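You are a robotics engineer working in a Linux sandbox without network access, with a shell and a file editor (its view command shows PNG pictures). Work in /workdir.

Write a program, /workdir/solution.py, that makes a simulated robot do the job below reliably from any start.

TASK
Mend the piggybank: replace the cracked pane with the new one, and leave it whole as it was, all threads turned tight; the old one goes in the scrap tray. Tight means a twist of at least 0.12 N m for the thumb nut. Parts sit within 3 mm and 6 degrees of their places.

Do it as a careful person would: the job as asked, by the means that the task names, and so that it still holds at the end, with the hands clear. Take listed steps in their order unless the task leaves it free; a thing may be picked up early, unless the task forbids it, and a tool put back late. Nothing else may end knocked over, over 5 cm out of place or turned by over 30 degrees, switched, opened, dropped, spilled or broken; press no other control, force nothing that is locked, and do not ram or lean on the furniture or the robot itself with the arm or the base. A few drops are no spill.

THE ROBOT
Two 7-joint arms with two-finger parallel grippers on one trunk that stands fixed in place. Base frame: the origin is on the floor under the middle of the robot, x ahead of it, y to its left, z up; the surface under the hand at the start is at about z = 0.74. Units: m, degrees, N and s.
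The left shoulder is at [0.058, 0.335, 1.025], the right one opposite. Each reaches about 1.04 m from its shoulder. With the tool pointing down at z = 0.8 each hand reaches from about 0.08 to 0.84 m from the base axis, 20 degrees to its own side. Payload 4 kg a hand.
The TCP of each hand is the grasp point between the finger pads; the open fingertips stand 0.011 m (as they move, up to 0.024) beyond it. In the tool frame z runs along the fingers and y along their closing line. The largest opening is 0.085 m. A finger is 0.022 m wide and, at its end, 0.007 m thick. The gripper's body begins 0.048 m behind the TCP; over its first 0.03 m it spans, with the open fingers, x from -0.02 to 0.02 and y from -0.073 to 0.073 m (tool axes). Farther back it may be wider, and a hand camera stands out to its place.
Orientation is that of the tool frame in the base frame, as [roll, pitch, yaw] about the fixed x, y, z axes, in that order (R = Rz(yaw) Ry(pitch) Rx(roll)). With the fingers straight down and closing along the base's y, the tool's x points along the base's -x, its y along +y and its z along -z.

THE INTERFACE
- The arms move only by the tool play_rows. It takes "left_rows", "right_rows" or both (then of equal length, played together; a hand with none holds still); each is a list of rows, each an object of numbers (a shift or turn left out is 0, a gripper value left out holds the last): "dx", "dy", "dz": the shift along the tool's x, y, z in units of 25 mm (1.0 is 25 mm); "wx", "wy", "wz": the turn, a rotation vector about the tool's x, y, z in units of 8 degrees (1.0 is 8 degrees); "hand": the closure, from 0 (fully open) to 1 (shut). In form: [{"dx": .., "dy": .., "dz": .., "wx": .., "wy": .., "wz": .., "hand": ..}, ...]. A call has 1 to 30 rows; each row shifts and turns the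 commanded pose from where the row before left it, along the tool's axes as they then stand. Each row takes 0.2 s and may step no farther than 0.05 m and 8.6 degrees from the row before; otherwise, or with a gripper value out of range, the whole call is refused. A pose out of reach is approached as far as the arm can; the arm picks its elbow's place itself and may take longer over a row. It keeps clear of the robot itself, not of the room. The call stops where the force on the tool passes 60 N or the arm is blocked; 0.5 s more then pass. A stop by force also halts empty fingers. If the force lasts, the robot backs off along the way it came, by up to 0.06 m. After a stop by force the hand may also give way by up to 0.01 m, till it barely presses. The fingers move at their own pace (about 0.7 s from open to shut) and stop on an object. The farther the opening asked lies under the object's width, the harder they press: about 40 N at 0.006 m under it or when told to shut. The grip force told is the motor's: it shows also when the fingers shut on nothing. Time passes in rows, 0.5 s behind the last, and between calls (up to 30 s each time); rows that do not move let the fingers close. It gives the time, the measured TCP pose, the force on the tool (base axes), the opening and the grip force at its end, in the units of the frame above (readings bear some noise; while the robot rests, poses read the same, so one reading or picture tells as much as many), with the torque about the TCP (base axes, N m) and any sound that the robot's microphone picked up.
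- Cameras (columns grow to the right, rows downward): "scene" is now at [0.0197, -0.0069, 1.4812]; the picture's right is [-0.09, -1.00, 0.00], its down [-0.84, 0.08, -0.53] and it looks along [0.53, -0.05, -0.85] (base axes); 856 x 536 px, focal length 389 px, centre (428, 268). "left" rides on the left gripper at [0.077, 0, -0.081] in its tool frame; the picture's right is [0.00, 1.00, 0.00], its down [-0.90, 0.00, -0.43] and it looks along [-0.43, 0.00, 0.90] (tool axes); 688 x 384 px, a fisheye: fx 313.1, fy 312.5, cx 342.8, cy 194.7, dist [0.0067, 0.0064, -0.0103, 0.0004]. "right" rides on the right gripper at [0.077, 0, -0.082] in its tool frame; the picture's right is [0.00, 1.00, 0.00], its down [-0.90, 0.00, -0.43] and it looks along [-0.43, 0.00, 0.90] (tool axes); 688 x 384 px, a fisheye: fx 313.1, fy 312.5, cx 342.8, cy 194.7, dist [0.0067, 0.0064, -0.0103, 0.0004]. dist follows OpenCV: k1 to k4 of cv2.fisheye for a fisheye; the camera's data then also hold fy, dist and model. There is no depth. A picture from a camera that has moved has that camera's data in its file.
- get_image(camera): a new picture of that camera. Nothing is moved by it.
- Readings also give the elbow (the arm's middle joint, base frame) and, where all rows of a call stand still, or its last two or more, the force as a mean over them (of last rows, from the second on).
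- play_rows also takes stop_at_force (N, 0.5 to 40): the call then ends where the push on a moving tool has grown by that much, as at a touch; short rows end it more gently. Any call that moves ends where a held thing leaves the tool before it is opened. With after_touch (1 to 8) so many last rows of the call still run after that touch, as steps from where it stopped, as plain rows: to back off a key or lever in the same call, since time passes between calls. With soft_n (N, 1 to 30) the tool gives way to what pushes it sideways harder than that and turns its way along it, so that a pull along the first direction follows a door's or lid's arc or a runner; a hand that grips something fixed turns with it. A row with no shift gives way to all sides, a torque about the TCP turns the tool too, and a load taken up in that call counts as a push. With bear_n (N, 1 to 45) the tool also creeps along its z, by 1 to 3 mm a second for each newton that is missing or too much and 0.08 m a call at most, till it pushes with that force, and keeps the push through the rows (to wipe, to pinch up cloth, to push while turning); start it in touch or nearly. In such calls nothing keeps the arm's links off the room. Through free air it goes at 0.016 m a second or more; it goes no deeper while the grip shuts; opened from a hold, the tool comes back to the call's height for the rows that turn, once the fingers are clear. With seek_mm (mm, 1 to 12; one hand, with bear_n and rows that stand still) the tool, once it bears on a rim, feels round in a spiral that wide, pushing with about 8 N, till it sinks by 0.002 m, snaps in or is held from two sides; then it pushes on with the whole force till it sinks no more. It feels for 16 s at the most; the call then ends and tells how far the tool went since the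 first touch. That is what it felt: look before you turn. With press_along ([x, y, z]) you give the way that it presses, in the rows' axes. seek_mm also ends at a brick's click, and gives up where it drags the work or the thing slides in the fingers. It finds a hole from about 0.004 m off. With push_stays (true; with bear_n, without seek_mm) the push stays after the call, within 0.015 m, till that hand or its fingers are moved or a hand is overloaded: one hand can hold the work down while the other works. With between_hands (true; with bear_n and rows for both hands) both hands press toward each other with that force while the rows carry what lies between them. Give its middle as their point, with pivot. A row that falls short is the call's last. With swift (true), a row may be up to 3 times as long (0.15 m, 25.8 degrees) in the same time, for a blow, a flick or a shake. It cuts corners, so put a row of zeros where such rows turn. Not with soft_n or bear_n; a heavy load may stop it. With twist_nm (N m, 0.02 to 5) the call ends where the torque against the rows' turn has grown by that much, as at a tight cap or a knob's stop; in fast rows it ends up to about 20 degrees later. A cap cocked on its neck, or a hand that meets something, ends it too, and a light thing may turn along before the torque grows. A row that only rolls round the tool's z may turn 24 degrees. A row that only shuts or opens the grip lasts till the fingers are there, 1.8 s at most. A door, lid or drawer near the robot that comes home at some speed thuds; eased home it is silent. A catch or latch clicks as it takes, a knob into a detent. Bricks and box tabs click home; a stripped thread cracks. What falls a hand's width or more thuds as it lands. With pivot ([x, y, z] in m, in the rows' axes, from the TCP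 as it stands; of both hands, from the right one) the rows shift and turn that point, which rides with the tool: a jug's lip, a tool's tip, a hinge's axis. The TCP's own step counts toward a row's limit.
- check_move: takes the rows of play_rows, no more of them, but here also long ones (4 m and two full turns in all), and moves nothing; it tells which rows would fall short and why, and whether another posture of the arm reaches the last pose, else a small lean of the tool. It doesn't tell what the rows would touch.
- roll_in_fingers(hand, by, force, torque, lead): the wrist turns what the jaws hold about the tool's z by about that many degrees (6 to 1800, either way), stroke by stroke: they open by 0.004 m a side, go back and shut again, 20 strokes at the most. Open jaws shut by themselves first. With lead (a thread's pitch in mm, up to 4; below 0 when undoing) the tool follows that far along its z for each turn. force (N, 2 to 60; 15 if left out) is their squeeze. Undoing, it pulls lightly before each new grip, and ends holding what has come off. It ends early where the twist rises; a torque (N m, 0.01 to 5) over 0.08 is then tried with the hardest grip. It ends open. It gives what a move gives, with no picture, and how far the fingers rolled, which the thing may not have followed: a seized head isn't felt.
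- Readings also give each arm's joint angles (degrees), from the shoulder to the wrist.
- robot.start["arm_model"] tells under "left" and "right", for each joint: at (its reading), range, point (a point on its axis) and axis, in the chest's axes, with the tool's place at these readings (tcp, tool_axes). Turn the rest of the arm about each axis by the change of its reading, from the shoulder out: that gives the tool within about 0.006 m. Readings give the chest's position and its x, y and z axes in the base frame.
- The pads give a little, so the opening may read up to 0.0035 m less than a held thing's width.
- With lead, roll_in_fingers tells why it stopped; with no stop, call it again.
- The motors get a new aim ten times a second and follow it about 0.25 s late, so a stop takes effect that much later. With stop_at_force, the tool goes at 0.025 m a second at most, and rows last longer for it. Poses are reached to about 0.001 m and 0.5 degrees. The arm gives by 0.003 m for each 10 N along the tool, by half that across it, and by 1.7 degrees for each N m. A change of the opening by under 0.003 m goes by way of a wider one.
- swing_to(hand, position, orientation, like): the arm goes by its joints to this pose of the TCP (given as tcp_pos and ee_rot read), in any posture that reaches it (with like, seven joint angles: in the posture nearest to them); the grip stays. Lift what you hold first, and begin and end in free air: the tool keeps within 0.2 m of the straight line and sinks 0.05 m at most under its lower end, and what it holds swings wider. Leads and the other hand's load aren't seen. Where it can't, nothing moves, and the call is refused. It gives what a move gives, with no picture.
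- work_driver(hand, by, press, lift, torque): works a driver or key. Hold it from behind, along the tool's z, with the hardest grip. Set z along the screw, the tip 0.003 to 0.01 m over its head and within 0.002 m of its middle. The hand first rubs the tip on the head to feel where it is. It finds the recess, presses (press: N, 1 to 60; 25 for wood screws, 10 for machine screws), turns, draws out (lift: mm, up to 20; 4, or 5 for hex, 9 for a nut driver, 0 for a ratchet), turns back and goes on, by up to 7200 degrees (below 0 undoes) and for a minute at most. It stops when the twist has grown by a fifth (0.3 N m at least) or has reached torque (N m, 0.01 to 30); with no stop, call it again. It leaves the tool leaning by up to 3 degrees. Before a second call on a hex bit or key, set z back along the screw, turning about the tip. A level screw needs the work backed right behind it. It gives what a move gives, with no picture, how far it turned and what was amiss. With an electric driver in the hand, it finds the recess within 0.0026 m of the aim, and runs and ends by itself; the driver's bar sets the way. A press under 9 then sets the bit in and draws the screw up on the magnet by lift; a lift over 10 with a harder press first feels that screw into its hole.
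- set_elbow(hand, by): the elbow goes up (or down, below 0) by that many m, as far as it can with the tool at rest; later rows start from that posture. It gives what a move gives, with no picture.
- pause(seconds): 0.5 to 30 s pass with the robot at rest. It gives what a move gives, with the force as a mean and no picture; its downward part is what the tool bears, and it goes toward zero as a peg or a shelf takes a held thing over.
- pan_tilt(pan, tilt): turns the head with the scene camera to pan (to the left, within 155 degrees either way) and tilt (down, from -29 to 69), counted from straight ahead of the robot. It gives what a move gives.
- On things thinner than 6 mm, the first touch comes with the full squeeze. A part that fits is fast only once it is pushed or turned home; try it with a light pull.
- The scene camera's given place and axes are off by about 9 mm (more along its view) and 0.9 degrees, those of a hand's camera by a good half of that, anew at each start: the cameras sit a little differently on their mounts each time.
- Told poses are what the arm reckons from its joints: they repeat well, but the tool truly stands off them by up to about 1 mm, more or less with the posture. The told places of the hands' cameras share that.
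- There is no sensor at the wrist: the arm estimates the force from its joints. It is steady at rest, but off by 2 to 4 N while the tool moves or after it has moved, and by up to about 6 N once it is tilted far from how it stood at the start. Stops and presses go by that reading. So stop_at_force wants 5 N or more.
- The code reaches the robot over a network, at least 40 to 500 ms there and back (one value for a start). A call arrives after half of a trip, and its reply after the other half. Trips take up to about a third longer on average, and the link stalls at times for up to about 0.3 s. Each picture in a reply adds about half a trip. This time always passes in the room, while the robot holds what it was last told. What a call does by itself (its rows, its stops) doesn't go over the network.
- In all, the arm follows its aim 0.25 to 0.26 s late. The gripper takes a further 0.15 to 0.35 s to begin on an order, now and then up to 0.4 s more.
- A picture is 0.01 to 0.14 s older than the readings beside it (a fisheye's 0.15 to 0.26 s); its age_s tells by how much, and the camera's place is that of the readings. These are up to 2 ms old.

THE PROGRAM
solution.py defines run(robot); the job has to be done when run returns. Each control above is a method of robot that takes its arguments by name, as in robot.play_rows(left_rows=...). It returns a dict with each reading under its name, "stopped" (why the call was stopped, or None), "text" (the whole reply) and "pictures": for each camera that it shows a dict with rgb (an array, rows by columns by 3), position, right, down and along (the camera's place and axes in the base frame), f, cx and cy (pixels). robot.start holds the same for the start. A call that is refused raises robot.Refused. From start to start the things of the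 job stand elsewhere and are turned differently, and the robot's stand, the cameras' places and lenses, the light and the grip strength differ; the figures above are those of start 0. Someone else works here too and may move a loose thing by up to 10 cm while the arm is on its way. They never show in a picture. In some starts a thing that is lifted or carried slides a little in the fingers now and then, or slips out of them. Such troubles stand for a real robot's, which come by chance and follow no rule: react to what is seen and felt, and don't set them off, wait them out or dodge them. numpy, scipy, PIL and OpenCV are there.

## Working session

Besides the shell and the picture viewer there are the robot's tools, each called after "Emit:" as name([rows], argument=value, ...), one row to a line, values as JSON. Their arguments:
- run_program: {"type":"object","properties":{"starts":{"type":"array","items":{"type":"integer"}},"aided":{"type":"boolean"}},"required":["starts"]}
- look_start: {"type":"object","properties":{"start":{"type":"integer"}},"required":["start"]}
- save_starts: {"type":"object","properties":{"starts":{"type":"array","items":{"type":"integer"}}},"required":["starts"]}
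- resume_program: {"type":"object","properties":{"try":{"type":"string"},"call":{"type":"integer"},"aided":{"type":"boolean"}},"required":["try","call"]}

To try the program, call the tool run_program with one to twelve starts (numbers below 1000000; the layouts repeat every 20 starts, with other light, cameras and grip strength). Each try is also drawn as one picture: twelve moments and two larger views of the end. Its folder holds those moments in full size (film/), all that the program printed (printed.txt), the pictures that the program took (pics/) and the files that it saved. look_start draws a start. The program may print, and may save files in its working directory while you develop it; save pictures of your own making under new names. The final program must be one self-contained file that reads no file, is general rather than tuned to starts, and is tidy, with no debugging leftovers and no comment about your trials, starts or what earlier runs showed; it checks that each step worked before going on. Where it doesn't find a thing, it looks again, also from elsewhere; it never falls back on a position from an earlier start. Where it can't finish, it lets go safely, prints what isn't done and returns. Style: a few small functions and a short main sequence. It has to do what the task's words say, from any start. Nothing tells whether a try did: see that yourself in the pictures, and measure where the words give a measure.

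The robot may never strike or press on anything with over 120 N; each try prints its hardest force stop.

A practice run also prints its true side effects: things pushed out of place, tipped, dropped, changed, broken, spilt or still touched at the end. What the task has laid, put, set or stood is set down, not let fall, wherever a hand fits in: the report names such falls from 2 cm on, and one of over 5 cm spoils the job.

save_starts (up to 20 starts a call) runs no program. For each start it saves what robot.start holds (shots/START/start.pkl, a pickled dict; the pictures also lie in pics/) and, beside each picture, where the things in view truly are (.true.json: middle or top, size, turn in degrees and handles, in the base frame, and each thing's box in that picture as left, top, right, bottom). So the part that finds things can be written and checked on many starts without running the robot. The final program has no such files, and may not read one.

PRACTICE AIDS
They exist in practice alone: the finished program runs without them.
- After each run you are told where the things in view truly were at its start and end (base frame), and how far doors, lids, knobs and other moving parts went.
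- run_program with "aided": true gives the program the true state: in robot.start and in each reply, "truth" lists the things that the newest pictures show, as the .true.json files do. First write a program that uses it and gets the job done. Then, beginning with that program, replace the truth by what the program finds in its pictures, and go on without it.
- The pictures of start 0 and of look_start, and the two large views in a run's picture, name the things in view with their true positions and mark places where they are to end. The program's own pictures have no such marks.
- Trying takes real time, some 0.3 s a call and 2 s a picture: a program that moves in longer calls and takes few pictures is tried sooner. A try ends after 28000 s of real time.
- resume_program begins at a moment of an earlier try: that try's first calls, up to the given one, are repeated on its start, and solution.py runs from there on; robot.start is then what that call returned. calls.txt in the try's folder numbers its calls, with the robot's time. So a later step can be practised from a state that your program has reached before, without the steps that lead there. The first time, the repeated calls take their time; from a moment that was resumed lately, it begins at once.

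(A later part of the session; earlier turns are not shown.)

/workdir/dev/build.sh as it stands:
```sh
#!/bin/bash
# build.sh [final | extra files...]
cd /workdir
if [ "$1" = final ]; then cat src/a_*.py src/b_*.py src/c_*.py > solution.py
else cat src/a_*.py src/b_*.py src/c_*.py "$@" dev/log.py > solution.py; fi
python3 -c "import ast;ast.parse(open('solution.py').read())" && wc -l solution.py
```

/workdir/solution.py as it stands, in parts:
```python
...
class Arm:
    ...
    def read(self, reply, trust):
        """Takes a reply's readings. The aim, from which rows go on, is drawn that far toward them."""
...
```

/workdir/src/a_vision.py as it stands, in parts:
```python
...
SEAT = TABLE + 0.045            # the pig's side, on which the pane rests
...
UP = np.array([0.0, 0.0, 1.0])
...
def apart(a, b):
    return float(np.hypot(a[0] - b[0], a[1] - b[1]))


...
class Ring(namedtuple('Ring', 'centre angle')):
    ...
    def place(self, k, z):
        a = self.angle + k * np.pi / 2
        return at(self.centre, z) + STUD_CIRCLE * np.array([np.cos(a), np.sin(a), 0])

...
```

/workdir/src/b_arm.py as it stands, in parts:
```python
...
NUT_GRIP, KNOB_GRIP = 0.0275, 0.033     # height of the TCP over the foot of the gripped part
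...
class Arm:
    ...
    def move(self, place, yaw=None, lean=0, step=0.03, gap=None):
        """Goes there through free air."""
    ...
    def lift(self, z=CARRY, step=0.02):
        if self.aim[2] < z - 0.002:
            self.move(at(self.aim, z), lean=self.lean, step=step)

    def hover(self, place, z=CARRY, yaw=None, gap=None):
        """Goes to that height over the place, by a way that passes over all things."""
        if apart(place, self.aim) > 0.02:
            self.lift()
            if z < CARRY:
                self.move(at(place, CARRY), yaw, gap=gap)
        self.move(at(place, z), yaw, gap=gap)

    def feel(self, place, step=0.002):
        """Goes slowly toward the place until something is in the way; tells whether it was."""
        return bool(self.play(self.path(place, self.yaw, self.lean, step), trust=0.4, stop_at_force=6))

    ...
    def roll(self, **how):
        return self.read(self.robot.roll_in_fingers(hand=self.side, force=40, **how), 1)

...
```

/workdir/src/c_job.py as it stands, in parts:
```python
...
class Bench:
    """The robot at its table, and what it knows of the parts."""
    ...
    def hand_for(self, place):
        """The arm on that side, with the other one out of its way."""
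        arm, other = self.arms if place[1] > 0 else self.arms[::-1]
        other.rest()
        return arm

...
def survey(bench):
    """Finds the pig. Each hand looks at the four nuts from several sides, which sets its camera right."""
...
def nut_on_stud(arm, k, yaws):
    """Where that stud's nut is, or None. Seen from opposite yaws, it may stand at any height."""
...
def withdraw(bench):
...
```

```bash
cd /workdir && dev/build.sh final && awk 'length>120{print FILENAME": "FNR": "length}' solution.py; python3 -m pyflakes solution.py 2>&1 | head; python3 -m pycodestyle --max-line-length=120 solution.py 2>&1 | head; python3 - <<'E'
import ast,re
s=open('solution.py').read(); t=ast.parse(s)
names=[n.name for n in ast.walk(t) if isinstance(n,(ast.FunctionDef,ast.ClassDef))]+[x.id for n in t.body if isinstance(n,ast.Assign) for tg in n.targets for x in ast.walk(tg) if isinstance(x,ast.Name)]
print('unused:',[n for n in names if len(re.findall(r'\b'+n+r'\b',s))<2])
print(sorted(((n.end_lineno-n.lineno+1,n.name) for n in ast.walk(t) if isinstance(n,ast.FunctionDef)),reverse=True)[:8])
E
cp solution.py dev/final_v4.py; cp -r src dev/src_v4; md5sum solution.py
```

```text
875 solution.py
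python3.13: No module named pyflakes
python3.13: No module named pycodestyle
unused: []
[(22, 'retrieve_nut'), (21, 'fit_nut'), (19, 'fit_pane'), (18, 'calibrate'), (17, 'take_off_nut'), (17, 'survey'), (14, 'tip_over'), (14, 'scrap_pane')]
c567e5bb6d90cdba4d3476e293bcaf18  solution.py
```

Emit:
run_program(starts=[20,21,24,27,32,33,34,35,36,37,38,39])

```text
start 20: the program ran to its end; ended at 1177 s after 310 calls; force stops 0; side effects: none; picture: runs/017_start20/film.png
truly, at the start (base frame, m): new pane middle [0.576, 0.256, 0.752], turned 116.0 degrees; thumb nut middle [0.588, -0.038, 0.796], turned -90.0 degrees; thumb nut middle [0.588, 0.038, 0.796], turned -90.0 degrees; thumb nut middle [0.512, 0.038, 0.796], turned -90.0 degrees; thumb nut middle [0.512, -0.038, 0.796], turned -90.0 degrees; cracked pane middle [0.55, 0.0, 0.797], turned -90.0 degrees; pig scrap top [0.409, -0.257, 0.744], turned -111.0 degrees; scrap tray middle [0.409, -0.257, 0.754], turned -111.0 degrees; piggy bank middle [0.552, 0.015, 0.773], turned -90.0 degrees
truly, at the end (base frame, m): new pane middle [0.55, 0.001, 0.797], turned 89.0 degrees; thumb nut middle [0.588, -0.037, 0.796], turned -132.0 degrees; thumb nut middle [0.511, -0.037, 0.796], turned -176.0 degrees; thumb nut middle [0.588, 0.039, 0.796], turned -122.0 degrees; thumb nut middle [0.512, 0.04, 0.796], turned 18.0 degrees; cracked pane middle [0.41, -0.257, 0.756], turned -89.0 degrees; pig scrap top [0.409, -0.257, 0.744], turned -111.0 degrees; scrap tray middle [0.409, -0.257, 0.754], turned -111.0 degrees
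fit_nut: the fingers have not got hold of the part
The piggy bank is mended.

start 21: the program ran to its end; ended at 1128 s after 266 calls; force stops 0; side effects: none; picture: runs/017_start21/film.png
truly, at the start (base frame, m): new pane middle [0.418, 0.315, 0.752], turned 76.0 degrees; thumb nut middle [0.638, -0.088, 0.796], turned -90.0 degrees; thumb nut middle [0.638, -0.012, 0.796], turned -90.0 degrees; thumb nut middle [0.562, -0.012, 0.796], turned -90.0 degrees; thumb nut middle [0.562, -0.088, 0.796], turned -90.0 degrees; cracked pane middle [0.6, -0.05, 0.797], turned -90.0 degrees; pig scrap top [0.447, -0.286, 0.744], turned -129.0 degrees; scrap tray middle [0.447, -0.286, 0.754], turned -129.0 degrees; piggy bank middle [0.602, -0.035, 0.773], turned -90.0 degrees
truly, at the end (base frame, m): new pane middle [0.599, -0.05, 0.797], turned -1.0 degrees; thumb nut middle [0.637, -0.089, 0.796], turned 52.0 degrees; thumb nut middle [0.561, -0.088, 0.796], turned 52.0 degrees; thumb nut middle [0.638, -0.012, 0.796], turned -126.0 degrees; thumb nut middle [0.561, -0.012, 0.796], turned -130.0 degrees; cracked pane middle [0.448, -0.285, 0.756], turned -90.0 degrees; pig scrap top [0.447, -0.286, 0.744], turned -129.0 degrees; scrap tray middle [0.447, -0.286, 0.754], turned -129.0 degrees
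The piggy bank is mended.

start 24: the program ran to its end; ended at 1140 s after 270 calls; force stops 0; side effects: none; picture: runs/017_start24/film.png
truly, at the start (base frame, m): new pane middle [0.628, 0.35, 0.752], turned -2.0 degrees; thumb nut middle [0.638, 0.062, 0.796], turned -90.0 degrees; thumb nut middle [0.638, 0.138, 0.796], turned -90.0 degrees; thumb nut middle [0.562, 0.138, 0.796], turned -90.0 degrees; thumb nut middle [0.562, 0.062, 0.796], turned -90.0 degrees; cracked pane middle [0.6, 0.1, 0.797], turned -90.0 degrees; pig scrap top [0.619, -0.166, 0.744], turned -60.0 degrees; piggy bank middle [0.602, 0.115, 0.773], turned -90.0 degrees; scrap tray middle [0.619, -0.166, 0.754], turned -60.0 degrees
truly, at the end (base frame, m): new pane middle [0.599, 0.1, 0.797], turned -91.0 degrees; thumb nut middle [0.637, 0.061, 0.796], turned -116.0 degrees; thumb nut middle [0.561, 0.062, 0.796], turned -113.0 degrees; thumb nut middle [0.638, 0.137, 0.796], turned -116.0 degrees; thumb nut middle [0.562, 0.138, 0.796], turned -120.0 degrees; cracked pane middle [0.621, -0.166, 0.756], turned -89.0 degrees; pig scrap top [0.619, -0.166, 0.744], turned -60.0 degrees; scrap tray middle [0.619, -0.166, 0.754], turned -60.0 degrees
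The piggy bank is mended.

start 27: the program ran to its end; ended at 1134 s after 283 calls; force stops 0; side effects: none; picture: runs/017_start27/film.png
truly, at the start (base frame, m): new pane middle [0.621, 0.326, 0.752], turned -133.0 degrees; thumb nut middle [0.638, -0.088, 0.796], turned -90.0 degrees; thumb nut middle [0.638, -0.012, 0.796], turned -90.0 degrees; thumb nut middle [0.562, -0.012, 0.796], turned -90.0 degrees; thumb nut middle [0.562, -0.088, 0.796], turned -90.0 degrees; cracked pane middle [0.6, -0.05, 0.797], turned -90.0 degrees; pig scrap top [0.465, -0.368, 0.744], turned -114.0 degrees; piggy bank middle [0.602, -0.035, 0.773], turned -90.0 degrees; scrap tray middle [0.465, -0.368, 0.754], turned -114.0 degrees; leaflet middle [0.916, 0.083, 0.873], turned -108.0 degrees
truly, at the end (base frame, m): new pane middle [0.6, -0.05, 0.797], turned 180.0 degrees; thumb nut middle [0.638, -0.089, 0.796], turned 51.0 degrees; thumb nut middle [0.562, -0.089, 0.796], turned 53.0 degrees; thumb nut middle [0.638, -0.012, 0.796], turned -127.0 degrees; thumb nut middle [0.562, -0.012, 0.796], turned -130.0 degrees; cracked pane middle [0.466, -0.368, 0.756], turned -90.0 degrees; pig scrap top [0.465, -0.368, 0.744], turned -114.0 degrees; scrap tray middle [0.465, -0.368, 0.754], turned -114.0 degrees
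fit_pane: the fingers have not got hold of the part
The piggy bank is mended.

start 32: the program ran to its end; ended at 1174 s after 270 calls; force stops 0; side effects: none; picture: runs/017_start32/film.png
truly, at the start (base frame, m): new pane middle [0.561, 0.278, 0.752], turned -39.0 degrees; thumb nut middle [0.638, 0.012, 0.796], turned -90.0 degrees; thumb nut middle [0.638, 0.088, 0.796], turned -90.0 degrees; thumb nut middle [0.562, 0.088, 0.796], turned -90.0 degrees; thumb nut middle [0.562, 0.012, 0.796], turned -90.0 degrees; cracked pane middle [0.6, 0.05, 0.797], turned -90.0 degrees; pig scrap top [0.62, -0.255, 0.744], turned -100.0 degrees; piggy bank middle [0.602, 0.065, 0.773], turned -90.0 degrees; scrap tray middle [0.62, -0.255, 0.754], turned -100.0 degrees
truly, at the end (base frame, m): new pane middle [0.599, 0.05, 0.797], turned -90.0 degrees; thumb nut middle [0.637, 0.012, 0.796], turned -116.0 degrees; thumb nut middle [0.561, 0.013, 0.796], turned -113.0 degrees; thumb nut middle [0.638, 0.088, 0.796], turned -116.0 degrees; thumb nut middle [0.562, 0.089, 0.796], turned -117.0 degrees; cracked pane middle [0.621, -0.257, 0.756], turned -89.0 degrees; pig scrap top [0.62, -0.255, 0.744], turned -100.0 degrees; scrap tray middle [0.62, -0.255, 0.754], turned -100.0 degrees
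The piggy bank is mended.

start 33: the program ran to its end; ended at 1212 s after 273 calls; force stops 0; side effects: none; picture: runs/017_start33/film.png
truly, at the start (base frame, m): new pane middle [0.309, 0.272, 0.752], turned 38.0 degrees; thumb nut middle [0.588, -0.038, 0.796], turned -90.0 degrees; thumb nut middle [0.588, 0.038, 0.796], turned -90.0 degrees; thumb nut middle [0.512, 0.038, 0.796], turned -90.0 degrees; thumb nut middle [0.512, -0.038, 0.796], turned -90.0 degrees; cracked pane middle [0.55, 0.0, 0.797], turned -90.0 degrees; pig scrap top [0.452, -0.251, 0.744], turned -86.0 degrees; scrap tray middle [0.452, -0.251, 0.754], turned -86.0 degrees; piggy bank middle [0.552, 0.015, 0.773], turned -90.0 degrees
truly, at the end (base frame, m): new pane middle [0.55, 0.0, 0.797], turned -1.0 degrees; thumb nut middle [0.587, -0.039, 0.796], turned -130.0 degrees; thumb nut middle [0.511, -0.038, 0.796], turned 97.0 degrees; thumb nut middle [0.588, 0.038, 0.796], turned -117.0 degrees; thumb nut middle [0.512, 0.039, 0.796], turned 17.0 degrees; cracked pane middle [0.455, -0.249, 0.756], turned -89.0 degrees; pig scrap top [0.452, -0.251, 0.744], turned -86.0 degrees; scrap tray middle [0.452, -0.251, 0.754], turned -86.0 degrees
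The piggy bank is mended.

start 34: the program ran to its end; ended at 1195 s after 266 calls; force stops 0; side effects: none; picture: runs/017_start34/film.png
truly, at the start (base frame, m): new pane middle [0.525, 0.276, 0.752], turned -2.0 degrees; thumb nut middle [0.638, -0.088, 0.796], turned -90.0 degrees; thumb nut middle [0.638, -0.012, 0.796], turned -90.0 degrees; thumb nut middle [0.562, -0.012, 0.796], turned -90.0 degrees; thumb nut middle [0.562, -0.088, 0.796], turned -90.0 degrees; cracked pane middle [0.6, -0.05, 0.797], turned -90.0 degrees; pig scrap top [0.481, -0.262, 0.744], turned -112.0 degrees; scrap tray middle [0.481, -0.262, 0.754], turned -112.0 degrees; piggy bank middle [0.602, -0.035, 0.773], turned -90.0 degrees; leaflet middle [0.872, -0.146, 0.873], turned -110.0 degrees
truly, at the end (base frame, m): new pane middle [0.599, -0.049, 0.797], turned -90.0 degrees; thumb nut middle [0.638, -0.088, 0.796], turned 53.0 degrees; thumb nut middle [0.562, -0.088, 0.796], turned 53.0 degrees; thumb nut middle [0.638, -0.012, 0.796], turned -127.0 degrees; thumb nut middle [0.562, -0.012, 0.796], turned -130.0 degrees; cracked pane middle [0.482, -0.263, 0.756], turned -90.0 degrees; pig scrap top [0.481, -0.262, 0.744], turned -112.0 degrees; scrap tray middle [0.481, -0.262, 0.754], turned -112.0 degrees
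The piggy bank is mended.

start 35: the program ran to its end; ended at 1139 s after 270 calls; force stops 0; side effects: none; picture: runs/017_start35/film.png
truly, at the start (base frame, m): new pane middle [0.616, 0.31, 0.752], turned 50.0 degrees; thumb nut middle [0.638, 0.012, 0.796], turned -90.0 degrees; thumb nut middle [0.638, 0.088, 0.796], turned -90.0 degrees; thumb nut middle [0.562, 0.088, 0.796], turned -90.0 degrees; thumb nut middle [0.562, 0.012, 0.796], turned -90.0 degrees; cracked pane middle [0.6, 0.05, 0.797], turned -90.0 degrees; pig scrap top [0.547, -0.274, 0.744], turned -70.0 degrees; scrap tray middle [0.547, -0.274, 0.754], turned -70.0 degrees; piggy bank middle [0.602, 0.065, 0.773], turned -90.0 degrees
truly, at the end (base frame, m): new pane middle [0.599, 0.051, 0.797], turned -1.0 degrees; thumb nut middle [0.638, 0.012, 0.796], turned -114.0 degrees; thumb nut middle [0.561, 0.013, 0.796], turned -121.0 degrees; thumb nut middle [0.638, 0.089, 0.796], turned -114.0 degrees; thumb nut middle [0.562, 0.089, 0.796], turned -115.0 degrees; cracked pane middle [0.546, -0.274, 0.756], turned -89.0 degrees; pig scrap top [0.547, -0.274, 0.744], turned -70.0 degrees; scrap tray middle [0.547, -0.274, 0.754], turned -70.0 degrees
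The piggy bank is mended.

start 36: the program ran to its end; ended at 1228 s after 292 calls; force stops 0; side effects: none; picture: runs/017_start36/film.png
truly, at the start (base frame, m): new pane middle [0.476, 0.319, 0.752], turned -16.0 degrees; thumb nut middle [0.638, 0.012, 0.796], turned -90.0 degrees; thumb nut middle [0.638, 0.088, 0.796], turned -90.0 degrees; thumb nut middle [0.562, 0.088, 0.796], turned -90.0 degrees; thumb nut middle [0.562, 0.012, 0.796], turned -90.0 degrees; cracked pane middle [0.6, 0.05, 0.797], turned -90.0 degrees; pig scrap top [0.639, -0.285, 0.744], turned -121.0 degrees; piggy bank middle [0.602, 0.065, 0.773], turned -90.0 degrees; scrap tray middle [0.639, -0.285, 0.754], turned -121.0 degrees
truly, at the end (base frame, m): new pane middle [0.6, 0.051, 0.797], turned -90.0 degrees; thumb nut middle [0.638, 0.013, 0.796], turned -116.0 degrees; thumb nut middle [0.562, 0.013, 0.796], turned -114.0 degrees; thumb nut middle [0.638, 0.089, 0.796], turned -115.0 degrees; thumb nut middle [0.562, 0.09, 0.796], turned -117.0 degrees; cracked pane middle [0.639, -0.285, 0.756], turned -90.0 degrees; pig scrap top [0.639, -0.285, 0.744], turned -121.0 degrees; scrap tray middle [0.639, -0.285, 0.754], turned -121.0 degrees
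fit_pane: the fingers have not got hold of the part
The piggy bank is mended.

start 37: the program ran to its end; ended at 1191 s after 292 calls; force stops 0; side effects: none; picture: runs/017_start37/film.png
truly, at the start (base frame, m): new pane middle [0.5, 0.235, 0.752], turned 139.0 degrees; thumb nut middle [0.588, -0.038, 0.796], turned -90.0 degrees; thumb nut middle [0.588, 0.038, 0.796], turned -90.0 degrees; thumb nut middle [0.512, 0.038, 0.796], turned -90.0 degrees; thumb nut middle [0.512, -0.038, 0.796], turned -90.0 degrees; cracked pane middle [0.55, 0.0, 0.797], turned -90.0 degrees; pig scrap top [0.47, -0.203, 0.744], turned -92.0 degrees; scrap tray middle [0.47, -0.203, 0.754], turned -92.0 degrees; piggy bank middle [0.552, 0.015, 0.773], turned -90.0 degrees
truly, at the end (base frame, m): new pane middle [0.549, 0.001, 0.797], turned 89.0 degrees; thumb nut middle [0.588, -0.037, 0.796], turned -129.0 degrees; thumb nut middle [0.511, -0.037, 0.796], turned 97.0 degrees; thumb nut middle [0.588, 0.039, 0.796], turned -116.0 degrees; thumb nut middle [0.512, 0.039, 0.796], turned 19.0 degrees; cracked pane middle [0.47, -0.203, 0.756], turned -89.0 degrees; pig scrap top [0.47, -0.203, 0.744], turned -92.0 degrees; scrap tray middle [0.47, -0.203, 0.754], turned -92.0 degrees
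fit_pane: a part has slipped out of the left hand
The piggy bank is mended.

start 38: the program ran to its end; ended at 1136 s after 266 calls; force stops 0; side effects: none; picture: runs/017_start38/film.png
truly, at the start (base frame, m): new pane middle [0.561, 0.219, 0.752], turned -104.0 degrees; thumb nut middle [0.688, -0.088, 0.796], turned -90.0 degrees; thumb nut middle [0.688, -0.012, 0.796], turned -90.0 degrees; thumb nut middle [0.612, -0.012, 0.796], turned -90.0 degrees; thumb nut middle [0.612, -0.088, 0.796], turned -90.0 degrees; cracked pane middle [0.65, -0.05, 0.797], turned -90.0 degrees; pig scrap top [0.549, -0.378, 0.744], turned -115.0 degrees; scrap tray middle [0.549, -0.378, 0.754], turned -115.0 degrees; piggy bank middle [0.652, -0.035, 0.773], turned -90.0 degrees
truly, at the end (base frame, m): new pane middle [0.649, -0.05, 0.797], turned -180.0 degrees; thumb nut middle [0.688, -0.088, 0.796], turned 53.0 degrees; thumb nut middle [0.612, -0.089, 0.796], turned 52.0 degrees; thumb nut middle [0.687, -0.012, 0.796], turned 50.0 degrees; thumb nut middle [0.611, -0.013, 0.796], turned 52.0 degrees; cracked pane middle [0.551, -0.379, 0.756], turned -90.0 degrees; pig scrap top [0.549, -0.378, 0.744], turned -115.0 degrees; scrap tray middle [0.549, -0.378, 0.754], turned -115.0 degrees
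The piggy bank is mended.

start 39: the program ran to its end; ended at 1112 s after 266 calls; force stops 0; side effects: none; picture: runs/017_start39/film.png
truly, at the start (base frame, m): new pane middle [0.565, 0.176, 0.752], turned -69.0 degrees; thumb nut middle [0.588, -0.088, 0.796], turned -90.0 degrees; thumb nut middle [0.588, -0.012, 0.796], turned -90.0 degrees; thumb nut middle [0.512, -0.012, 0.796], turned -90.0 degrees; thumb nut middle [0.512, -0.088, 0.796], turned -90.0 degrees; cracked pane middle [0.55, -0.05, 0.797], turned -90.0 degrees; pig scrap top [0.481, -0.354, 0.744], turned -116.0 degrees; scrap tray middle [0.481, -0.354, 0.754], turned -116.0 degrees; piggy bank middle [0.552, -0.035, 0.773], turned -90.0 degrees
truly, at the end (base frame, m): new pane middle [0.551, -0.051, 0.797], turned -90.0 degrees; thumb nut middle [0.589, -0.089, 0.796], turned -130.0 degrees; thumb nut middle [0.512, -0.089, 0.796], turned -129.0 degrees; thumb nut middle [0.589, -0.013, 0.796], turned -128.0 degrees; thumb nut middle [0.512, -0.013, 0.796], turned -148.0 degrees; cracked pane middle [0.482, -0.355, 0.756], turned -89.0 degrees; pig scrap top [0.481, -0.354, 0.744], turned -116.0 degrees; scrap tray middle [0.481, -0.354, 0.754], turned -116.0 degrees; half moon block middle [0.625, 0.69, 0.769], turned -81.0 degrees
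The piggy bank is mended.
```

```bash
cd /workdir && ls runs/017_start39 runs/017_start39/film; cat runs/017_start39/printed.txt; python3 - <<'E'
from PIL import Image
im=Image.open('runs/017_start39/film.png'); print(im.size)
E
ls dev; grep -l "twist\|torque" dev/*.py | head
```

```text
runs/017_start39:
calls.txt
film
film.png
pics
printed.txt
solution.py

runs/017_start39/film:
00_0s.png
01_29s.png
02_70s.png
03_117s.png
04_171s.png
05_261s.png
06_335s.png
07_487s.png
08_634s.png
09_813s.png
10_975s.png
11_1112s.png
The piggy bank is mended.
(1280, 1000)
base.py
build.sh
cases.pkl
drops.py
e1.py
e2.py
e3.py
e4.py
e5.py
e6.py
er.py
final_v4.py
log.py
mkresume.py
mont.py
mounts_R.pkl
pics.py
seats.py
sh.py
src_v1
src_v2
src_v3
src_v4
t1.py
t10.py
t11.py
t12.py
t13.py
t14.py
t15.py
t16.py
t17.py
t18.py
t19.py
t2.py
t20.py
t3.py
t4.py
t5.py
t6.py
t7.py
t8.py
t9.py
vis.py
dev/base.py
dev/e5.py
dev/final_v4.py
dev/log.py
```

View /workdir/runs/017_start37/film.png

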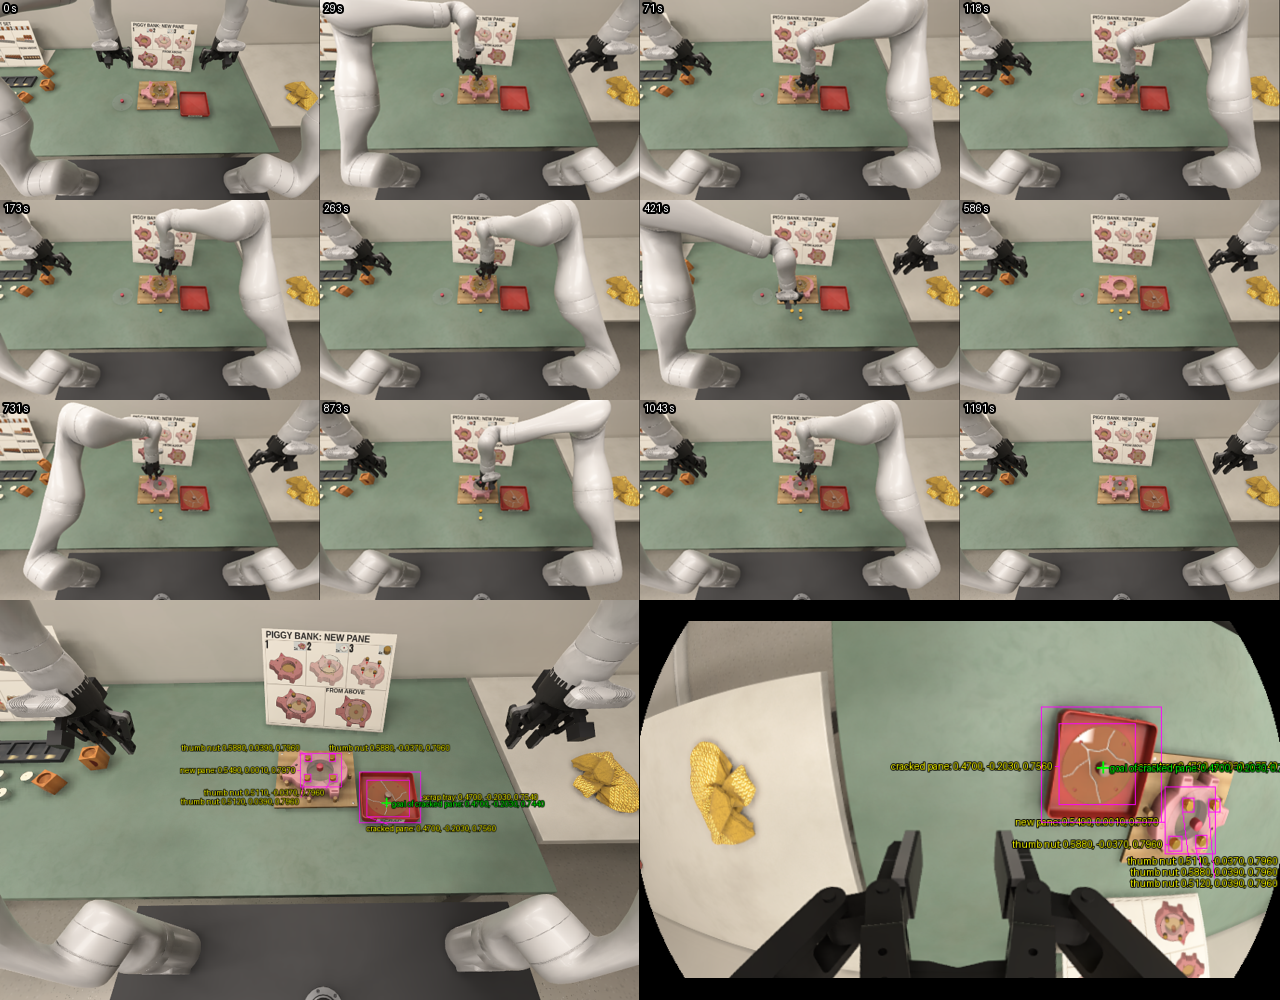

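```bash
cd /workdir && cat dev/e5.py | head -60; tail -3 runs/017_start39/calls.txt; tail -3 runs/017_start20/calls.txt; grep -n -A4 "tighten.roll" runs/012_start22/log.txt | cut -c1-260 | head -30
```

```text
# experiment: tipping and torque
def run(robot):
    b = Bench(robot)
    survey(b)
    variant = int(abs(robot.start['left_tcp_pos'][0]) * 1e4) % 2
    k = 1 if b.left.studs.centre[1] > -0.02 else 2
    arm = b.hand_for(b.left.studs.place(k, SEAT))
    _w('arm', arm.side, 'k', k)
    # torque curve on another nut that is tight from the start
    take_off_nut(b, k)
    nut = b.parked.pop()
    spot = bare_place(arm, arm.studs.centre - [0.22, 0], 0.06, 0.91)
    arm.hover(nut, TABLE + 0.07, 0, AROUND)
    arm.grasp(nut + NUT_GRIP * UP)
    arm.lower(at(spot, TABLE + NUT_GRIP), 90 * arm.outward)
    arm.release()
    foot, yaw = at(spot, TABLE), 90 * arm.outward
    for n in range(4):
        tip_over(arm, foot, yaw)
        foot, part = locate(arm, foot, NUT_POSES, 0.03, b.nuts())
        _w('LOC', foot, part.yaw)
        arm.hover(foot, TABLE + 0.07, 0, AROUND)
        v = arm.look()
        find(v, at(foot, TABLE), NUT, 0.008); find(v, at(foot, TABLE), BORE, 0.008)
        if part.yaw is not None:
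            yaw = (part.yaw - 90 * arm.outward + 90) % 180 - 90 + 90 * arm.outward
        if n == 1:
            for a in b.arms: a.rest()
            robot.get_image(camera='scene')
    nut = find(v, at(foot, TABLE), NUT, 0.008)
    arm.hover(nut, TABLE + 0.07)
    arm.grasp(nut + NUT_GRIP * UP)
    grip = held_nut(arm, arm.look())
    arm.hover(arm.studs.place(k, SEAT), yaw=arm.high_yaw)
    view = arm.look()
    _w('GRIP', grip, held_nut(arm, view))
    stud = find(view, arm.studs.place(k, SEAT), STUD, 0.008)
    over = stud - arm.turn.apply(grip)
    for off in ((0.003, 0), (0, 0.003), (-0.002, 0), (0, -0.002), (0.0012, 0), (0, 0)):
        arm.move(at(over[:2] + off, STUD_TIP + NUT_GRIP + 0.004), step=0.01)
        arm.look()
        arm.feel(at(over[:2] + off, SEAT + NUT_GRIP))
        _w('OFF', off, 'foot', arm.place[2] - NUT_GRIP)
        find(arm.look(), at(stud, THREAD_START), NUT, 0.006)
        if off != (0, 0): arm.lift(STUD_TIP + NUT_GRIP + 0.004)
    arm.taken_at = None
    strokes(arm, HALF_TURNS)
    for tq in (0.1, 0.12, 0.2, 0.2, 0.3, 0.5, 0.8, 1.3):
        arm.move(arm.aim, arm.high_yaw - 20)
        r = arm.roll(by=360, lead=0.8, torque=tq)
        _w('KEYS', [x for x in r if not x.startswith(('left', 'right'))])
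        arm.look()
    arm.lift()
    arm.rest()
264 1105.0 s play_rows
265 1106.4 s play_rows
266 1112.3 s play_rows
308 1174.2 s play_rows
309 1175.3 s pause
310 1176.5 s play_rows
254:#193 attempt.fit_nut.tighten.roll roll_in_fingers {'force': 40, 'by': 720, 'lead': 0.8, 'torque': 0.25} t=722.4 l [0.5889, 0.0376, 0.8154] [180.0, 0.3, -48.7] F [-0.37, 0.68, -0.56] Tz 0.04 gap 0.0288 0.2 j7 13.9 STOP the twist at the wrist rose to the tor
255-       | fingers rolled: 201.0
256-       | strokes: 4
257-       | stopped: the twist at the wrist rose to the torque asked for
258-#194 attempt.fit_nut.lift.move   t=723.6 l [0.5894, 0.0375, 0.8504] [180.0, 0.3, -48.7] F [-1.0, 0.5, -0.9] Tz -0.14 gap 0.0288 0.0 j7 14.3 
--
286:#218 attempt.fit_nut.tighten.roll roll_in_fingers {'force': 40, 'by': 720, 'lead': 0.8, 'torque': 0.25} t=850.0 r [0.5132, -0.0394, 0.8158] [-179.8, 0.0, 32.0] F [1.4, -1.78, 0.3] Tz -0.09 gap 0.0288 0.1 j7 -9.0 STOP the twist at the wrist rose to the torq
287-       | fingers rolled: 211.0
288-       | strokes: 3
289-       | stopped: the twist at the wrist rose to the torque asked for
290-#219 attempt.fit_nut.lift.move   t=851.3 r [0.513, -0.0399, 0.8502] [-179.8, 0.0, 32.0] F [-0.5, -0.3, 1.0] Tz -0.13 gap 0.0288 0.0 j7 -8.4 
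--
316:#241 attempt.fit_nut.tighten.roll roll_in_fingers {'force': 40, 'by': 720, 'lead': 0.8, 'torque': 0.25} t=973.7 r [0.59, -0.0382, 0.8153] [-179.8, 0.1, 28.6] F [1.12, -0.9, 2.32] Tz -0.07 gap 0.0288 0.0 j7 -4.7 STOP the twist at the wrist rose to the torqu
317-       | fingers rolled: 211.0
318-       | strokes: 3
319-       | stopped: the twist at the wrist rose to the torque asked for
320-#242 attempt.fit_nut.lift.move   t=975.0 r [0.5898, -0.038, 0.8497] [-179.8, 0.1, 28.6] F [1.2, -1.6, 0.8] Tz -0.15 gap 0.0288 0.0 j7 -4.5 
--
348:#266 attempt.fit_nut.tighten.roll roll_in_fingers {'force': 40, 'by': 720, 'lead': 0.8, 'torque': 0.25} t=1105.0 l [0.5132, 0.0381, 0.8162] [-180.0, 0.0, 174.2] F [-0.48, 0.07, 0.28] Tz -0.05 gap 0.0288 0.1 j7 122.5 STOP the twist at the wrist rose to the 
349-       | fingers rolled: 199.0
350-       | strokes: 3
351-       | stopped: the twist at the wrist rose to the torque asked for
352-#267 attempt.fit_nut.lift.move   t=1106.3 l [0.5133, 0.038, 0.8508] [-180.0, 0.0, 174.2] F [-0.2, 0.5, -1.4] Tz -0.11 gap 0.0288 0.0 j7 124.1 
```

```bash
cd /workdir && cat > dev/e7.py <<'E'


# experiment: at which twist does each fitted nut begin to turn farther?
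def run(robot):
    b = Bench(robot)
    survey(b)
    def _yaw(arm, nut):
        t = [t for t in robot.get_image(camera=arm.side)['truth'] if t['name'] == 'thumb nut' and 'centre' in t]
        return min(t, key=lambda t: apart(t['centre'], nut))['yaw']
    for k in range(4):
        arm = b.hand_for(b.left.studs.place(k, SEAT))
        nut = nut_on_stud(arm, k, [arm.high_yaw])
        arm.hover(nut)
        arm.feel(nut + NUT_GRIP * UP, step=0.005)
        out = [('start', _yaw(arm, nut))]
        for tq in (0.12, 0.16, 0.2, 0.25, 0.35, 0.5):
            arm.move(arm.aim, arm.high_yaw - 20 * np.sign(arm.high_yaw - arm.low_yaw))
            r = arm.roll(by=90, lead=0.8, torque=tq)
            out.append((tq, _yaw(arm, nut), 'reached' if 'torque asked' in str(r['stopped']) else str(r['stopped'])))
        print(k, np.round(nut, 3), out)
        arm.lift()
    withdraw(b)
E
dev/build.sh dev/e7.py
```

```text
979 solution.py
```

Emit:
resume_program(try="017_start39", call=266, aided=true)

```text
start 39: the program ran to its end; ended at 1162 s after 31 calls; force stops 0; side effects: none; picture: runs/018_start39/film.png
truly, at the start (base frame, m): new pane middle [0.565, 0.176, 0.752], turned -69.0 degrees; thumb nut middle [0.588, -0.088, 0.796], turned -90.0 degrees; thumb nut middle [0.588, -0.012, 0.796], turned -90.0 degrees; thumb nut middle [0.512, -0.012, 0.796], turned -90.0 degrees; thumb nut middle [0.512, -0.088, 0.796], turned -90.0 degrees; cracked pane middle [0.55, -0.05, 0.797], turned -90.0 degrees; pig scrap top [0.481, -0.354, 0.744], turned -116.0 degrees; scrap tray middle [0.481, -0.354, 0.754], turned -116.0 degrees; piggy bank middle [0.552, -0.035, 0.773], turned -90.0 degrees
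truly, at the end (base frame, m): new pane middle [0.551, -0.051, 0.797], turned -90.0 degrees; thumb nut middle [0.589, -0.089, 0.796], turned -130.0 degrees; thumb nut middle [0.512, -0.089, 0.796], turned -129.0 degrees; thumb nut middle [0.589, -0.013, 0.796], turned -128.0 degrees; thumb nut middle [0.512, -0.013, 0.796], turned -148.0 degrees; cracked pane middle [0.482, -0.355, 0.756], turned -89.0 degrees; pig scrap top [0.481, -0.354, 0.744], turned -116.0 degrees; scrap tray middle [0.481, -0.354, 0.754], turned -116.0 degrees; piggy bank middle [0.552, -0.036, 0.773], turned -90.0 degrees
EXC Failed('the left hand does not reach [ 0.42  -0.324  0.94 ]')
```

```bash
cd /workdir && sed -i 's/^    b = Bench(robot)$/    b = Bench(robot)\n    b.sightings = lambda *a: iter([np.array([0.551, -0.051])])/' dev/e7.py && dev/build.sh dev/e7.py
```

```text
980 solution.py
```

Emit:
resume_program(try="017_start39", call=266, aided=true)

```text
start 39: the program ran to its end; ended at 1552 s after 124 calls; force stops 0; side effects: none; picture: runs/019_start39/film.png
truly, at the start (base frame, m): new pane middle [0.565, 0.176, 0.752], turned -69.0 degrees; thumb nut middle [0.588, -0.088, 0.796], turned -90.0 degrees; thumb nut middle [0.588, -0.012, 0.796], turned -90.0 degrees; thumb nut middle [0.512, -0.012, 0.796], turned -90.0 degrees; thumb nut middle [0.512, -0.088, 0.796], turned -90.0 degrees; cracked pane middle [0.55, -0.05, 0.797], turned -90.0 degrees; pig scrap top [0.481, -0.354, 0.744], turned -116.0 degrees; scrap tray middle [0.481, -0.354, 0.754], turned -116.0 degrees; piggy bank middle [0.552, -0.035, 0.773], turned -90.0 degrees
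truly, at the end (base frame, m): new pane middle [0.55, -0.051, 0.797], turned -91.0 degrees; thumb nut middle [0.587, -0.089, 0.796], turned -141.0 degrees; thumb nut middle [0.511, -0.088, 0.796], turned -141.0 degrees; thumb nut middle [0.588, -0.013, 0.796], turned -141.0 degrees; thumb nut middle [0.512, -0.012, 0.796], turned -159.0 degrees; cracked pane middle [0.482, -0.355, 0.756], turned -89.0 degrees; pig scrap top [0.481, -0.354, 0.744], turned -116.0 degrees; scrap tray middle [0.481, -0.354, 0.754], turned -116.0 degrees; half moon block middle [0.625, 0.69, 0.769], turned -81.0 degrees
0 [ 0.59  -0.014  0.789] [('start', -128.0), (0.12, -128.0, 'reached'), (0.16, -130.0, 'reached'), (0.2, -134.0, 'reached'), (0.25, -139.0, 'reached'), (0.35, -141.0, 'reached'), (0.5, -142.0, 'None')]
1 [ 0.513 -0.012  0.789] [('start', -149.0), (0.12, -149.0, 'reached'), (0.16, -149.0, 'reached'), (0.2, -150.0, 'reached'), (0.25, -157.0, 'reached'), (0.35, -158.0, 'reached'), (0.5, -159.0, 'None')]
2 [ 0.512 -0.089  0.789] [('start', -131.0), (0.12, -131.0, 'reached'), (0.16, -133.0, 'reached'), (0.2, -137.0, 'reached'), (0.25, -140.0, 'reached'), (0.35, -141.0, 'reached'), (0.5, -141.0, 'None')]
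3 [ 0.588 -0.091  0.789] [('start', -131.0), (0.12, -132.0, 'reached'), (0.16, -134.0, 'reached'), (0.2, -137.0, 'reached'), (0.25, -140.0, 'reached'), (0.35, -141.0, 'reached'), (0.5, -141.0, 'reached')]
```

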